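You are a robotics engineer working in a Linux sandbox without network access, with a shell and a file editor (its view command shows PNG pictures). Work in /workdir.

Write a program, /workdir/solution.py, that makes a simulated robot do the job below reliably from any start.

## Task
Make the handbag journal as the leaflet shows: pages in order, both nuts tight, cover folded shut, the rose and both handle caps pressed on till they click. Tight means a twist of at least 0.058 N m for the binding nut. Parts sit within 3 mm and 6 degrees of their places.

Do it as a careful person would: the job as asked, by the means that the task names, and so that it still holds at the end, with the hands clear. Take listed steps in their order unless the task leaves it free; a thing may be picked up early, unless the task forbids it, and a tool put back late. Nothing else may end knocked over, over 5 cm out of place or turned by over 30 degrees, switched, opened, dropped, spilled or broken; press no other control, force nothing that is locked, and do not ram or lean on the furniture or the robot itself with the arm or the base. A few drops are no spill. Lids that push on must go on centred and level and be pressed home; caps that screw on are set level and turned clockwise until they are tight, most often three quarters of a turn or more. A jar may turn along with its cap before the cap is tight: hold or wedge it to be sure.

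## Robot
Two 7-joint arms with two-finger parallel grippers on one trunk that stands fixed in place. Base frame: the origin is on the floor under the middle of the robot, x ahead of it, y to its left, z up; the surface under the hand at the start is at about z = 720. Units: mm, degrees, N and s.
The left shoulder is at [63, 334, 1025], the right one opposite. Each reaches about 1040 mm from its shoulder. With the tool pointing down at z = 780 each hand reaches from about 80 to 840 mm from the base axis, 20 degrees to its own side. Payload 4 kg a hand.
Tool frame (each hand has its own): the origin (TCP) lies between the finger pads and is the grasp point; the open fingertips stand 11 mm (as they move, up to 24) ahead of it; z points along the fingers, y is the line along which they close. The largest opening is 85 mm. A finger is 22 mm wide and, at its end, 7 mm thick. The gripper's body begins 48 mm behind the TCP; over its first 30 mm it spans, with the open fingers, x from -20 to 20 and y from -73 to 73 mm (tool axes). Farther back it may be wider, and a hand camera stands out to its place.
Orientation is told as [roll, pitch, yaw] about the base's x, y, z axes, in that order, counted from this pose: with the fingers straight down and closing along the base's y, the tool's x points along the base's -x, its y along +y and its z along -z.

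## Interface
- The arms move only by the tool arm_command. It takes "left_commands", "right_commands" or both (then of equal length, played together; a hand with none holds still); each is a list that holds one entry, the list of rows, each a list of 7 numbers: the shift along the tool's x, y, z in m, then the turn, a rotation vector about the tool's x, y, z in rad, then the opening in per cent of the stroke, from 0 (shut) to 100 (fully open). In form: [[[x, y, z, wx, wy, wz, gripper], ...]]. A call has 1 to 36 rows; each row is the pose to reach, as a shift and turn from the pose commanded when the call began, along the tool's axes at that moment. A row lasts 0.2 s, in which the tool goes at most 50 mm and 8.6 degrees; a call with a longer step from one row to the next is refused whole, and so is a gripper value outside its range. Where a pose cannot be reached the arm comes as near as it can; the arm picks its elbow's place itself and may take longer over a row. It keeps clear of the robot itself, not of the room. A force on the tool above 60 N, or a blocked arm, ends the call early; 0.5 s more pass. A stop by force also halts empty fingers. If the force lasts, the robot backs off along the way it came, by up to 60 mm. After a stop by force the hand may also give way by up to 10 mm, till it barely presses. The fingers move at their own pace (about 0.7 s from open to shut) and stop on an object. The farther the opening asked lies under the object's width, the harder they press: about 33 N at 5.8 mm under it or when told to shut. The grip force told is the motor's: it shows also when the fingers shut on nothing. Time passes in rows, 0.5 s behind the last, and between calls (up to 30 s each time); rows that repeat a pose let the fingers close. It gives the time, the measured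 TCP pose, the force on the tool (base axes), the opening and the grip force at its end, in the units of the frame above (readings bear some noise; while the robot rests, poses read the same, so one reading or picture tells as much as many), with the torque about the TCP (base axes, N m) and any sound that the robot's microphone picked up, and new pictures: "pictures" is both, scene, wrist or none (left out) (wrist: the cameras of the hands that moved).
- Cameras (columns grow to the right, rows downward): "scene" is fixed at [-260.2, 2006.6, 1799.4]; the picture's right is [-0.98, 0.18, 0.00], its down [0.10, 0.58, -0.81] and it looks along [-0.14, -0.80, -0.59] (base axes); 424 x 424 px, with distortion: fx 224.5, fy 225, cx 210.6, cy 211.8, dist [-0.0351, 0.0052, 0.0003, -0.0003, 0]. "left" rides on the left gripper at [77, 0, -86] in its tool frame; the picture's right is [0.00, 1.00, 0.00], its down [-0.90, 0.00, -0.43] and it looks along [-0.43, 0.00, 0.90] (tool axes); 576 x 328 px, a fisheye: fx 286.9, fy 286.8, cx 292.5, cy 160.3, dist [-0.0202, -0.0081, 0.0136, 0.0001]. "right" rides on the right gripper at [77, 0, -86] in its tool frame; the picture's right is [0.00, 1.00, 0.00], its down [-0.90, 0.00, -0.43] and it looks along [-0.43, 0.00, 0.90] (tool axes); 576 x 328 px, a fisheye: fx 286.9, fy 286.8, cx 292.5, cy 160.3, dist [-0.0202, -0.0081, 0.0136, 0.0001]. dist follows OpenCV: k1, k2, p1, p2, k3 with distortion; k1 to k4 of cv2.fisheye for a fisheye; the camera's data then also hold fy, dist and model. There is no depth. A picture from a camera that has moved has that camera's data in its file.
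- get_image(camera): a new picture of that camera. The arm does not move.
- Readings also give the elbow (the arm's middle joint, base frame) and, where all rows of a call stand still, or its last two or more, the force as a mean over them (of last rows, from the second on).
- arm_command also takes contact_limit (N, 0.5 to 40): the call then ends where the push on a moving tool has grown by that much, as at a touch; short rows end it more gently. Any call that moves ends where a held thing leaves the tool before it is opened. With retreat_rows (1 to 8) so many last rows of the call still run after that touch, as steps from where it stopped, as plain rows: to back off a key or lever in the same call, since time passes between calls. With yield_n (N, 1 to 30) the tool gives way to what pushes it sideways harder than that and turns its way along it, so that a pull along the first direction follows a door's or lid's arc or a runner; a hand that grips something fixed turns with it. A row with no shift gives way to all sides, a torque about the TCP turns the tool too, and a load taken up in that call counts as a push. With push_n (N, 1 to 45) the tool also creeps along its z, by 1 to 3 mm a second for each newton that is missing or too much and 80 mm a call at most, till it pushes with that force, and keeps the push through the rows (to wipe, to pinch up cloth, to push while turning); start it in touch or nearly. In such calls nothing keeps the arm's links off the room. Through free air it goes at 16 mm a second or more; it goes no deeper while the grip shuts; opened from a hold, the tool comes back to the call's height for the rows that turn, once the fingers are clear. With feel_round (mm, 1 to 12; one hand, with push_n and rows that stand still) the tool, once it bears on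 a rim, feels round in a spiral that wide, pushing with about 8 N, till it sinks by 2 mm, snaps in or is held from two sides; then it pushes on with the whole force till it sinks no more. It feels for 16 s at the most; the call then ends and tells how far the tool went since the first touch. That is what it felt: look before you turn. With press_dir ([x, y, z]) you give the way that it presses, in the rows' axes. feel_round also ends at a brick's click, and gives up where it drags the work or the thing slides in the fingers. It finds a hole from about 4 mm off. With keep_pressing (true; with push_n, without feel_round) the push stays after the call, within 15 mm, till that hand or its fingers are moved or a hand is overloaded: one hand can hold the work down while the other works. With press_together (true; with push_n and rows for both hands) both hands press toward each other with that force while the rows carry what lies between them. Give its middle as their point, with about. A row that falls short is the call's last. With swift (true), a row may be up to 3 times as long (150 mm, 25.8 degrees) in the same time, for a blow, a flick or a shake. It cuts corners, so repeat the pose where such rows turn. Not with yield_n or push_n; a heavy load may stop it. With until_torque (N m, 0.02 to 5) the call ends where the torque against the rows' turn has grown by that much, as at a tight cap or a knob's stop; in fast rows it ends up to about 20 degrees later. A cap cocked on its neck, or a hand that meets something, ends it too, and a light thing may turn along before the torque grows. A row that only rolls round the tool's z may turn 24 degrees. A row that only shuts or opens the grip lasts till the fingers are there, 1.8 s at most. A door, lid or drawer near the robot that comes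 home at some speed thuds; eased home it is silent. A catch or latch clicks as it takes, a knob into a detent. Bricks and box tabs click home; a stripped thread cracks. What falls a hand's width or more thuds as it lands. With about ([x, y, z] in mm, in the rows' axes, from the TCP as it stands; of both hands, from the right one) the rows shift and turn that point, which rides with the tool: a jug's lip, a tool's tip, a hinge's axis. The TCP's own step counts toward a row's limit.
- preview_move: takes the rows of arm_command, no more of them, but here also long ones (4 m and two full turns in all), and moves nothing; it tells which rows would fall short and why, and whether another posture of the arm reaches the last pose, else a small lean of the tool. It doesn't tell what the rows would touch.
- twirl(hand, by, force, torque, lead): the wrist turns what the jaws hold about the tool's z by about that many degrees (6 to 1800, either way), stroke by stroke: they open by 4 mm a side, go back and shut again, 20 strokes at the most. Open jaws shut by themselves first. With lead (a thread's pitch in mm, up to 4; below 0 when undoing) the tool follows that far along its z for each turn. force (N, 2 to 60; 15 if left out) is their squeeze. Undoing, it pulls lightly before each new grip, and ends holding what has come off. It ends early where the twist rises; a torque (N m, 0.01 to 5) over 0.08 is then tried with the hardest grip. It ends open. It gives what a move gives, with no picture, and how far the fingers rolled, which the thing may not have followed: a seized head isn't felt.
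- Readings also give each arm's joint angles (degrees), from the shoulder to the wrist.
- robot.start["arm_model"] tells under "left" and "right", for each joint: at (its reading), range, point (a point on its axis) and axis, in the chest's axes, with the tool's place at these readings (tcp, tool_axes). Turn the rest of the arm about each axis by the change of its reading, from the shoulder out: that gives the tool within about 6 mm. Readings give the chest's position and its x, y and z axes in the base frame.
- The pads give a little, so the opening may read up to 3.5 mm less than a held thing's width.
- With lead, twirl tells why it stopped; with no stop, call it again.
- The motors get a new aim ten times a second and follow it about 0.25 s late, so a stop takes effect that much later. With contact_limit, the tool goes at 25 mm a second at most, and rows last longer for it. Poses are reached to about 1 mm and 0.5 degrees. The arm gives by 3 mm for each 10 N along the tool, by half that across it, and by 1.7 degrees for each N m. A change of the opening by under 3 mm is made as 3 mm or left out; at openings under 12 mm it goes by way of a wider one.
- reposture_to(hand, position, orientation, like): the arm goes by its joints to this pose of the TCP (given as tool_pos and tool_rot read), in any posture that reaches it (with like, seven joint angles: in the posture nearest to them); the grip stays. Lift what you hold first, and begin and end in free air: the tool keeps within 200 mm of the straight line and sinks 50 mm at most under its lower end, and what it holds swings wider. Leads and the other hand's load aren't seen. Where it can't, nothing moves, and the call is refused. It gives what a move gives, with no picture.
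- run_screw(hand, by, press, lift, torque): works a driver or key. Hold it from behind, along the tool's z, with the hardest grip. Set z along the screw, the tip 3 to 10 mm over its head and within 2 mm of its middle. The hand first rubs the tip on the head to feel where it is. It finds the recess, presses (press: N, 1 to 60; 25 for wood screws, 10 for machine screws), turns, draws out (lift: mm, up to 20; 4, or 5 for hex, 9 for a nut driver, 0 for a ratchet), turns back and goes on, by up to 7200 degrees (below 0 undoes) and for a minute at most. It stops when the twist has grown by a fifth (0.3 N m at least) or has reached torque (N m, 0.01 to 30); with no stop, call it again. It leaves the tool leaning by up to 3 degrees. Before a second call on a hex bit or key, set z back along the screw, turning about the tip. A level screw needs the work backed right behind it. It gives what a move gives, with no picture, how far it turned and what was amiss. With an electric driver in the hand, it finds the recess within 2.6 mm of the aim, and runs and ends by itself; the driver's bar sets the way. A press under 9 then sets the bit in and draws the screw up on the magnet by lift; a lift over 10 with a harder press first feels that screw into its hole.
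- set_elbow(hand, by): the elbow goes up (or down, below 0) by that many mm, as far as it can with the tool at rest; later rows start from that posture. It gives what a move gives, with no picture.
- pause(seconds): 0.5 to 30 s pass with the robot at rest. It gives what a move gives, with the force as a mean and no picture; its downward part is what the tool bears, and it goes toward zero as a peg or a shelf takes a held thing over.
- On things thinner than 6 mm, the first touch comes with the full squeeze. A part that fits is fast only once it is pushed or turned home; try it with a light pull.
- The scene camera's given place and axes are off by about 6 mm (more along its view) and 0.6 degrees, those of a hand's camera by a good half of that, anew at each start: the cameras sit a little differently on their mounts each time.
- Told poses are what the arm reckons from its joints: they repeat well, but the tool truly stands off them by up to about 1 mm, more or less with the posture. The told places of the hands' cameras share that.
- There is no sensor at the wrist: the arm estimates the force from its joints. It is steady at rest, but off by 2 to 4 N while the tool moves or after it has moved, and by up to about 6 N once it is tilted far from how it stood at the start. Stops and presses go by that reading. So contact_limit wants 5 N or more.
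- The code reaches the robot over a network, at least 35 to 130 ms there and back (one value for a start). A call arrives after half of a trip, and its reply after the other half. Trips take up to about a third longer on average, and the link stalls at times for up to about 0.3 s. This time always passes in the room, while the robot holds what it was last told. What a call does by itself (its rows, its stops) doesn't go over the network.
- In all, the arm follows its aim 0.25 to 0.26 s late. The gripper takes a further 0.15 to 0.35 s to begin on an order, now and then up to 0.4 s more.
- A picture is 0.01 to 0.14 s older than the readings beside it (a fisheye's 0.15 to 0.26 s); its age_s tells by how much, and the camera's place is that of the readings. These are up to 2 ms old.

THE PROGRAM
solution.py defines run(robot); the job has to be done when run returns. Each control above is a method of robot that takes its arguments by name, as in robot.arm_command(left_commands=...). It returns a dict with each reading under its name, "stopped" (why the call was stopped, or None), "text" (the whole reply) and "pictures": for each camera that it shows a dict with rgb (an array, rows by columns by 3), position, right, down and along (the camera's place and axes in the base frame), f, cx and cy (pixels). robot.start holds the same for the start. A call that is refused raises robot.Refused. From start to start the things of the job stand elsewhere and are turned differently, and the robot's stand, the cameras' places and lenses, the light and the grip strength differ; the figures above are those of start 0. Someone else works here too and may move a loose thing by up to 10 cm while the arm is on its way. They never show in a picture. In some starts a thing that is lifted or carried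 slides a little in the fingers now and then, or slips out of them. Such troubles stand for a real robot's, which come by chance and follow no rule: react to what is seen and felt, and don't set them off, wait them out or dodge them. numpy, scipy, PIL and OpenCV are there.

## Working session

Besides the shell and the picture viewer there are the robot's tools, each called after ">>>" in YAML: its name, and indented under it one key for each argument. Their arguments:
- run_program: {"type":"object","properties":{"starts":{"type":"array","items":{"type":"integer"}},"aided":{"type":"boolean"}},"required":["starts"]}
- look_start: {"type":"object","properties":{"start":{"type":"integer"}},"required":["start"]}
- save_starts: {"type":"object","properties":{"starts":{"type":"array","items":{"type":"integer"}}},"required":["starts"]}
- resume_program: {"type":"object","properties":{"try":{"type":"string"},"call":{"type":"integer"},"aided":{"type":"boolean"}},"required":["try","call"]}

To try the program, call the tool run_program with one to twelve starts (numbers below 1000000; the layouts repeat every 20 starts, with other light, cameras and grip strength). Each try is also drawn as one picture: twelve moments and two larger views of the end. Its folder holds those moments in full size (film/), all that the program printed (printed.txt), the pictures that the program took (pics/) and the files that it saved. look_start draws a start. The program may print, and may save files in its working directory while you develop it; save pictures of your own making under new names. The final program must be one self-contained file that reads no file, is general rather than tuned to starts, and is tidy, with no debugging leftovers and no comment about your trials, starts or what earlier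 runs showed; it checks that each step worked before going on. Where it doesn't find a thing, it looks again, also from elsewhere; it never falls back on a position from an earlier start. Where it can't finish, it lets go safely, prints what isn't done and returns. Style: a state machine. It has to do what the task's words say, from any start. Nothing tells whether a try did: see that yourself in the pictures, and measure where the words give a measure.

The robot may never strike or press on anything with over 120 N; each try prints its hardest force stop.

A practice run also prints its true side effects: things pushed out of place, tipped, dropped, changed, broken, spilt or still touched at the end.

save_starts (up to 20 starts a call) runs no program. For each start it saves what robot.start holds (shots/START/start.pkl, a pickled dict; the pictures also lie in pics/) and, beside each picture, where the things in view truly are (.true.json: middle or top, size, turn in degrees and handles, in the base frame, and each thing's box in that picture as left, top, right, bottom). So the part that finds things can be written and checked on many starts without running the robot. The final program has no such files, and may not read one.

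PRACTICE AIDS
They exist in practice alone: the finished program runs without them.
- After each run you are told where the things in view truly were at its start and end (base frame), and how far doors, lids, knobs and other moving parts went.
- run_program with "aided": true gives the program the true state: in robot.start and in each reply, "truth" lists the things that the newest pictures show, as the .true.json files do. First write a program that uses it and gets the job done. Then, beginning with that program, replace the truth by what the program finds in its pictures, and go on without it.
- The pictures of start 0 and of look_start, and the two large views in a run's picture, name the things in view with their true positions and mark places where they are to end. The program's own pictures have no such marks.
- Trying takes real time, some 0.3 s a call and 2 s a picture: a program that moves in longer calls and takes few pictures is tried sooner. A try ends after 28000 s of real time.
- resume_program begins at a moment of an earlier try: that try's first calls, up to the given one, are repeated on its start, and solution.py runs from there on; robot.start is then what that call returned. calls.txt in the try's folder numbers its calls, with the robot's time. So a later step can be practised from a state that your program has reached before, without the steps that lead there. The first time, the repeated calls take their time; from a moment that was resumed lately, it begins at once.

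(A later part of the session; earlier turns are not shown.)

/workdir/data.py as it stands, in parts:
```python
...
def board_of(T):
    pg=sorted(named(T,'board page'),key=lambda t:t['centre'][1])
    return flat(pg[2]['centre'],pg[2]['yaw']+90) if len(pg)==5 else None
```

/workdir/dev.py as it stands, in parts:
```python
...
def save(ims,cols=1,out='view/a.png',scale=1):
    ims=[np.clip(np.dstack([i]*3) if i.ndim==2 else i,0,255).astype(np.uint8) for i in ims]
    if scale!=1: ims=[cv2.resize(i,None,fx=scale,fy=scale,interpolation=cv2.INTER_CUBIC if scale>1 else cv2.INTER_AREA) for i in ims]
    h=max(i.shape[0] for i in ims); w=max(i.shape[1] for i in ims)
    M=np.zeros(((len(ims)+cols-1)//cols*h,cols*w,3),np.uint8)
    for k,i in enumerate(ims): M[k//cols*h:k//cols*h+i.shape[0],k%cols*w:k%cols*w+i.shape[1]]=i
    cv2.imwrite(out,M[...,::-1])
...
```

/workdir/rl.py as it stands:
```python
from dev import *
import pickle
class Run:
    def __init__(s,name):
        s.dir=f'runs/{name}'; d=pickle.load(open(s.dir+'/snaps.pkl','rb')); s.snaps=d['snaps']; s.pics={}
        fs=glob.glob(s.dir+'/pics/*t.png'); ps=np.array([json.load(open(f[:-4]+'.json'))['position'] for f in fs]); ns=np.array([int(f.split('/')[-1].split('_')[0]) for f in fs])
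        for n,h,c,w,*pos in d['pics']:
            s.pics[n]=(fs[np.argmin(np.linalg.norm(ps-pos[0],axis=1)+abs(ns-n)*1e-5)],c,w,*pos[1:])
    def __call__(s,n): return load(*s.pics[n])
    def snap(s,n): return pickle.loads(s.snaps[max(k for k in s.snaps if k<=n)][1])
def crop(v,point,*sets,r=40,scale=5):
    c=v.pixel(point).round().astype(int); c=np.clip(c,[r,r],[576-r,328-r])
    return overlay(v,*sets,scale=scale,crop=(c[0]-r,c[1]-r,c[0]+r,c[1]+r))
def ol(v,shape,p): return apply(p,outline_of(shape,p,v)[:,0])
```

```bash
cd /workdir; for s in 4 5 6 7 8 9 12 13; do echo "--- $s"; grep -E "DROP|propped|XX" runs/038_start$s/log.txt | grep -v purpose | sed -e 's/, \[[0-9., ]*\])/)/g' -e 's/, /,/g' -e 's/  */ /g' | cut -c1-125 | awk '{k=$3" "$4" "$5; if(k!=p) print; p=k}' | head -22; done
```

```text
--- 4
[43 105s] DROP 0.3 810 ([504.0,83.7,794.9],89.1,0.1)
[49 115s] propped [(2.13,([500.0,81.4,752.8],90.4,24.2))]
[73 157s] DROP 0.5 810 ([471.9,-14.8,795.2],89.1,0.1)
[79 166s] propped [(1.99,([554.0,79.8,738.6],89.2,0.3))]
[80 174s] propped []
[105 218s] XX Trouble the yellow page did not go over the posts
[113 232s] propped []
[124 270s] DROP 0.0 781 ([552.9,80.9,764.4],89.2,0.3)
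[131 284s] propped [(2.18,([555.5,78.5,754.3],89.2,20.5))]
[154 323s] XX Trouble the yellow page did not go over the posts
[161 337s] propped [(2.22,([562.8,75.6,753.4],86.6,19.6))]
[168 353s] DROP 0.3 810 ([558.4,77.7,794.9],90.0,0.2)
[174 363s] propped [(2.34,([558.4,68.4,750.4],93.7,16.4))]
[192 397s] XX Trouble the yellow page does not lie on the stack
[195 404s] propped [(2.26,([552.0,81.8,744.4],91.3,3.1))]
[196 411s] propped []
[204 465s] XX Trouble the yellow page was not found
[212 486s] propped [(2.23,([552.0,82.0,744.3],91.2,3.5))]
[213 493s] propped []
[221 544s] XX Trouble the yellow page was not found
[229 564s] propped [(2.26,([551.9,81.9,744.1],91.2,3.2))]
[230 570s] propped [(1.66,([484.5,68.4,752.3],91.0,17.2))]
--- 5
[43 106s] DROP 0.3 810 ([543.6,78.9,794.9],90.2,0.2)
[49 114s] propped [(2.38,([535.3,79.3,748.7],90.9,21.8))]
[58 133s] XX Trouble the kraft page has slid in the fingers
[61 139s] propped [(2.35,([535.6,80.7,749.6],89.5,22.5))]
[69 157s] DROP 0.3 810 ([576.8,81.8,790.4],90.0,0.4)
[75 166s] propped [(2.35,([535.4,82.0,749.8],87.9,23.3))]
[94 200s] XX Trouble the kraft page does not lie on the stack
[97 207s] propped [(2.37,([535.4,83.4,749.8],85.2,23.6))]
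[106 226s] DROP 0.0 781 ([594.7,77.7,762.0],90.0,0.5)
[112 234s] propped []
[122 304s] XX Trouble the kraft page was not found
[130 326s] propped []
[134 348s] XX Trouble the kraft page is not where it was
[137 354s] propped []
[141 376s] XX Trouble the kraft page is not where it was
[144 382s] propped []
[154 454s] XX Trouble the kraft page was not found
[162 476s] propped []
[163 483s] propped [(2.14,([532.7,89.3,753.6],83.3,26.6))]
[169 497s] XX Trouble the fingers did not close on the part
[173 504s] propped []
[174 511s] propped [(1.87,([534.1,90.0,756.3],83.4,26.3))]
--- 6
[47 110s] DROP 0.0 781 ([515.5,65.5,765.4],90.0,0.0)
[53 119s] propped []
[66 196s] XX Trouble the kraft page was not found
[74 217s] propped [(2.05,([516.1,63.8,751.3],90.9,24.6))]
[82 235s] XX Trouble the kraft page has slid in the fingers
[85 242s] propped [(2.03,([515.0,61.7,752.4],80.9,26.6))]
[90 257s] XX Trouble the fingers did not close on the part
[94 264s] propped [(2.15,([516.9,63.4,751.0],84.3,25.6))]
[103 288s] DROP 0.15 810 ([510.1,66.8,791.8],90.0,0.2)
[110 303s] propped []
[123 378s] XX Trouble the kraft page was not found
[131 400s] propped [(2.53,([512.0,54.4,754.1],-73.5,39.2)),(1.63,([514.6,58.0,756.2],-73.4,20.6))]
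[132 408s] propped [(2.15,([512.7,54.9,755.8],-73.3,39.4))]
[144 476s] XX Trouble the kraft page was not found
[152 497s] propped [(2.52,([511.9,54.5,754.3],-73.7,39.1)),(2.03,([513.9,57.9,756.9],-72.0,26.4)),(1.88,([509.9,56.8,757.3],-
[153 505s] propped [(2.18,([512.8,54.8,756.0],-73.4,39.7))]
[165 569s] XX Trouble the kraft page was not found
[173 590s] propped [(2.56,([512.0,54.3,754.2],-73.7,39.1)),(2.14,([513.6,57.3,755.8],-72.2,25.6)),(1.93,([509.5,56.5,757.3],-
[174 597s] propped [(2.18,([512.7,54.8,755.5],-73.4,39.3))]
[189 662s] XX Trouble the kraft page was not found
--- 7
[43 107s] DROP 0.5 810 ([418.2,-55.7,794.4],90.9,0.2)
[49 116s] propped []
[59 186s] XX Trouble the kraft page was not found
[67 208s] propped []
[77 278s] XX Trouble the kraft page was not found
[85 299s] propped []
[120 394s] DROP 0.15 810 ([473.0,-82.9,794.8],90.8,0.1)
[126 403s] propped [(2.44,([470.5,-74.2,748.6],105.8,7.2))]
[151 447s] DROP 0.0 768 ([501.6,-51.4,761.0],91.1,0.2)
[157 457s] propped []
[167 529s] XX Trouble the green page was not found
[175 550s] propped []
[185 616s] XX Trouble the green page was not found
--- 8
[42 105s] XX Trouble the left arm stopped: stopped in row 3 (left hand): the held thing left the tool; the commanded pose is 
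[45 111s] propped []
[73 169s] DROP 0.0 781 ([541.3,12.8,765.1],89.3,0.1)
[79 178s] propped [(2.52,([542.2,2.0,741.1],88.6,0.6))]
[85 197s] XX Trouble the fingers did not close on the part
[89 204s] propped [(2.49,([542.8,-1.0,741.2],88.3,0.4))]
[95 227s] XX Trouble the fingers did not close on the part
[100 239s] propped [(2.44,([542.1,-3.9,741.0],89.1,0.3))]
[106 257s] XX Trouble the fingers did not close on the part
[110 264s] propped [(2.48,([542.5,-6.9,741.2],89.0,0.7))]
[116 283s] XX Trouble the fingers did not close on the part
[120 290s] propped [(2.49,([543.4,-9.5,740.8],88.4,0.3))]
[126 313s] XX Trouble the fingers did not close on the part
[131 325s] propped [(2.46,([542.5,-13.4,740.9],89.2,0.5))]
[137 344s] XX Trouble the fingers did not close on the part
[141 351s] propped [(2.5,([542.7,-16.3,741.2],89.0,0.3)),(1.98,([542.6,-12.3,749.7],89.1,34.1))]
[147 369s] XX Trouble the fingers did not close on the part
[151 376s] propped [(2.5,([543.0,-18.8,741.0],88.7,0.7)),(1.89,([539.9,-16.4,753.0],89.2,9.9))]
[156 394s] XX Trouble the fingers met something before they were round the part
[160 405s] propped [(2.5,([543.1,-19.4,741.1],88.8,1.0))]
[165 422s] XX Trouble the fingers met something before they were round the part
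[169 434s] propped [(2.46,([543.5,-19.7,740.9],88.5,0.5))]
--- 9
[44 109s] DROP 0.0 768 ([605.0,76.4,759.5],89.7,0.7)
[50 118s] propped [(2.19,([605.6,78.5,752.1],89.8,18.3)),(1.84,([602.3,77.6,753.3],92.3,11.8))]
[74 162s] DROP 0.3 810 ([555.8,21.9,794.7],89.6,0.1)
[80 171s] propped []
[89 200s] XX Trouble the fingers did not close on the part
[93 208s] propped [(2.01,([552.0,15.8,753.4],88.6,27.3)),(1.91,([604.8,80.1,738.6],89.4,1.7))]
[118 258s] DROP 0.3 810 ([554.9,135.2,793.7],89.6,0.1)
[124 267s] propped []
[125 275s] propped [(1.97,([553.5,129.5,739.8],87.2,5.9))]
[151 317s] DROP 0.0 797 ([603.4,75.0,781.7],89.5,0.1)
[157 326s] propped [(2.52,([600.6,66.0,748.0],86.5,0.7))]
[162 343s] XX Trouble the fingers did not close on the part
[166 350s] propped [(2.55,([601.0,64.1,748.4],87.1,0.7))]
[171 368s] XX Trouble the fingers did not close on the part
[175 375s] propped [(2.51,([601.7,61.7,748.0],87.8,0.8))]
[180 392s] XX Trouble the fingers met something before they were round the part
[184 403s] propped [(2.53,([602.1,61.9,747.8],87.8,0.5))]
[189 421s] XX Trouble the fingers did not close on the part
[193 428s] propped [(2.51,([602.7,59.1,748.0],88.2,0.5))]
[198 446s] XX Trouble the fingers did not close on the part
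[202 452s] propped [(2.5,([603.0,57.0,748.1],88.8,0.4))]
[207 470s] XX Trouble the fingers did not close on the part
--- 12
[46 107s] DROP 0.15 810 ([527.4,80.0,794.5],89.8,0.2)
[52 116s] propped [(2.02,([523.8,77.7,751.5],88.2,26.9))]
[58 131s] XX Trouble the fingers did not close on the part
[62 139s] propped []
[63 146s] propped [(2.07,([523.9,79.2,751.9],87.8,28.2))]
[69 164s] XX Trouble the fingers did not close on the part
[74 176s] propped [(2.09,([522.9,80.7,752.4],88.2,28.9))]
[80 192s] XX Trouble the fingers did not close on the part
[84 200s] propped [(2.03,([523.4,81.4,752.0],87.5,29.2))]
[91 220s] XX Trouble the fingers did not close on the part
[96 232s] propped [(2.06,([522.7,82.6,752.7],87.9,29.9))]
[102 247s] XX Trouble the fingers did not close on the part
[106 255s] propped [(1.9,([522.6,83.9,753.8],88.3,31.1))]
[115 278s] XX Trouble the kraft page has slid in the fingers
[119 289s] propped []
[132 366s] XX Trouble the kraft page was not found
[140 387s] propped []
[153 463s] XX Trouble the kraft page was not found
[161 485s] propped []
[174 554s] XX Trouble the kraft page was not found
[182 575s] propped [(2.0,([520.8,83.4,753.1],88.4,30.2))]
[189 594s] XX Trouble the fingers did not close on the part
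--- 13
[46 106s] DROP 0.5 810 ([411.3,114.8,795.6],91.7,0.4)
[52 114s] propped []
[82 172s] DROP 0.5 810 ([419.9,22.7,793.8],91.8,0.1)
[88 181s] propped []
[118 243s] DROP 0.3 810 ([452.6,168.7,793.5],91.8,0.1)
[125 257s] propped []
[126 264s] propped [(2.1,([453.0,164.3,742.1],94.7,6.4))]
[151 303s] DROP 0.5 810 ([418.7,67.7,794.7],91.8,0.1)
[157 312s] propped []
[185 367s] DROP 0.5 810 ([415.8,158.6,794.4],91.7,0.1)
[191 376s] propped [(2.31,([500.3,114.5,747.6],91.8,1.6))]
[192 383s] propped [(1.98,([501.0,114.3,748.7],91.7,1.6))]
```

```bash
cd /workdir; cat > t.py <<'E'
from rl import *
ims=[]
for s,n in ((4,79),(4,113),(4,195),(5,112),(5,162),(6,53),(6,110),(6,131),(7,49),(7,157),(9,80),(12,119)):
    v=Run(f'038_start{s}')(n); im=v.rgb[0:260,120:470].copy(); cv2.putText(im,f'{s}:{n}',(5,20),0,.7,(255,255,0),2); ims.append(im)
save(ims,cols=4,scale=1.3)
E
python t.py; grep TRUTH runs/038_start{4,5,6,7,12}/log.txt | sed -e 's/board page//g' -e 's/\.0//g' -e 's/runs.038_start//' -e 's/.log.txt//' -e 's/  */ /g'| awk '{k=$4$5$6$7$8$9; if(k!=p) print; p=k}' | cut -c1-150 | head -50
```

```text
4:[49 115s] TRUTH [('', [499, 81, 749], -90, 25)]
4:[64 144s] TRUTH [('', [554, 80, 737], -91, 0)]
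4:[79 166s] TRUTH [('', [554, 80, 737], -91, 0), ('', [470, -14, 738], -91, 1)]
4:[161 337s] TRUTH [('', [552, 82, 737], -89, 0), ('', [562, 76, 752], -94, 23), ('', [469, 75, 745], -83, 23)]
5:[49 114s] TRUTH [('', [535, 80, 748], -89, 22)]
5:[61 139s] TRUTH [('', [535, 81, 748], -91, 23)]
5:[75 166s] TRUTH [('', [535, 83, 748], -92, 23)]
5:[91 195s] TRUTH [('', [535, 84, 749], -95, 24)]
5:[112 234s] TRUTH [('', [531, 90, 749], -98, 26)]
5:[173 504s] TRUTH [('', [531, 90, 749], -99, 26)]
5:[194 566s] TRUTH [('', [596, 80, 737], -90, 0)]
5:[210 593s] TRUTH [('', [596, 80, 737], -90, 0), ('', [598, 78, 751], -89, 25)]
6:[53 119s] TRUTH [('', [516, 63, 748], -90, 26)]
6:[85 242s] TRUTH [('', [515, 61, 749], -100, 29)]
6:[94 264s] TRUTH [('', [517, 63, 749], -96, 28)]
6:[110 303s] TRUTH [('', [515, 38, 759], 93, 120)]
6:[125 388s] TRUTH [('', [513, 53, 753], 106, 141)]
7:[49 116s] TRUTH [('', [419, -54, 745], -90, 18)]
7:[111 380s] TRUTH [('', [501, -53, 737], -90, 0)]
7:[126 403s] TRUTH [('', [501, -53, 737], -90, 0), ('', [471, -74, 746], -74, 7)]
7:[141 432s] TRUTH [('', [502, -54, 737], -90, 0), ('', [501, -54, 740], -89, 0)]
12:[52 116s] TRUTH [('', [524, 78, 750], -92, 29)]
12:[62 139s] TRUTH [('', [524, 79, 750], -92, 30)]
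12:[74 176s] TRUTH [('', [523, 81, 750], -92, 31)]
12:[84 200s] TRUTH [('', [523, 81, 751], -92, 32)]
12:[96 232s] TRUTH [('', [523, 83, 751], -92, 33)]
12:[106 255s] TRUTH [('', [523, 84, 751], -92, 34)]
12:[119 289s] TRUTH [('', [521, 84, 751], -92, 33)]
12:[194 607s] TRUTH [('', [521, 85, 751], -91, 33)]
```

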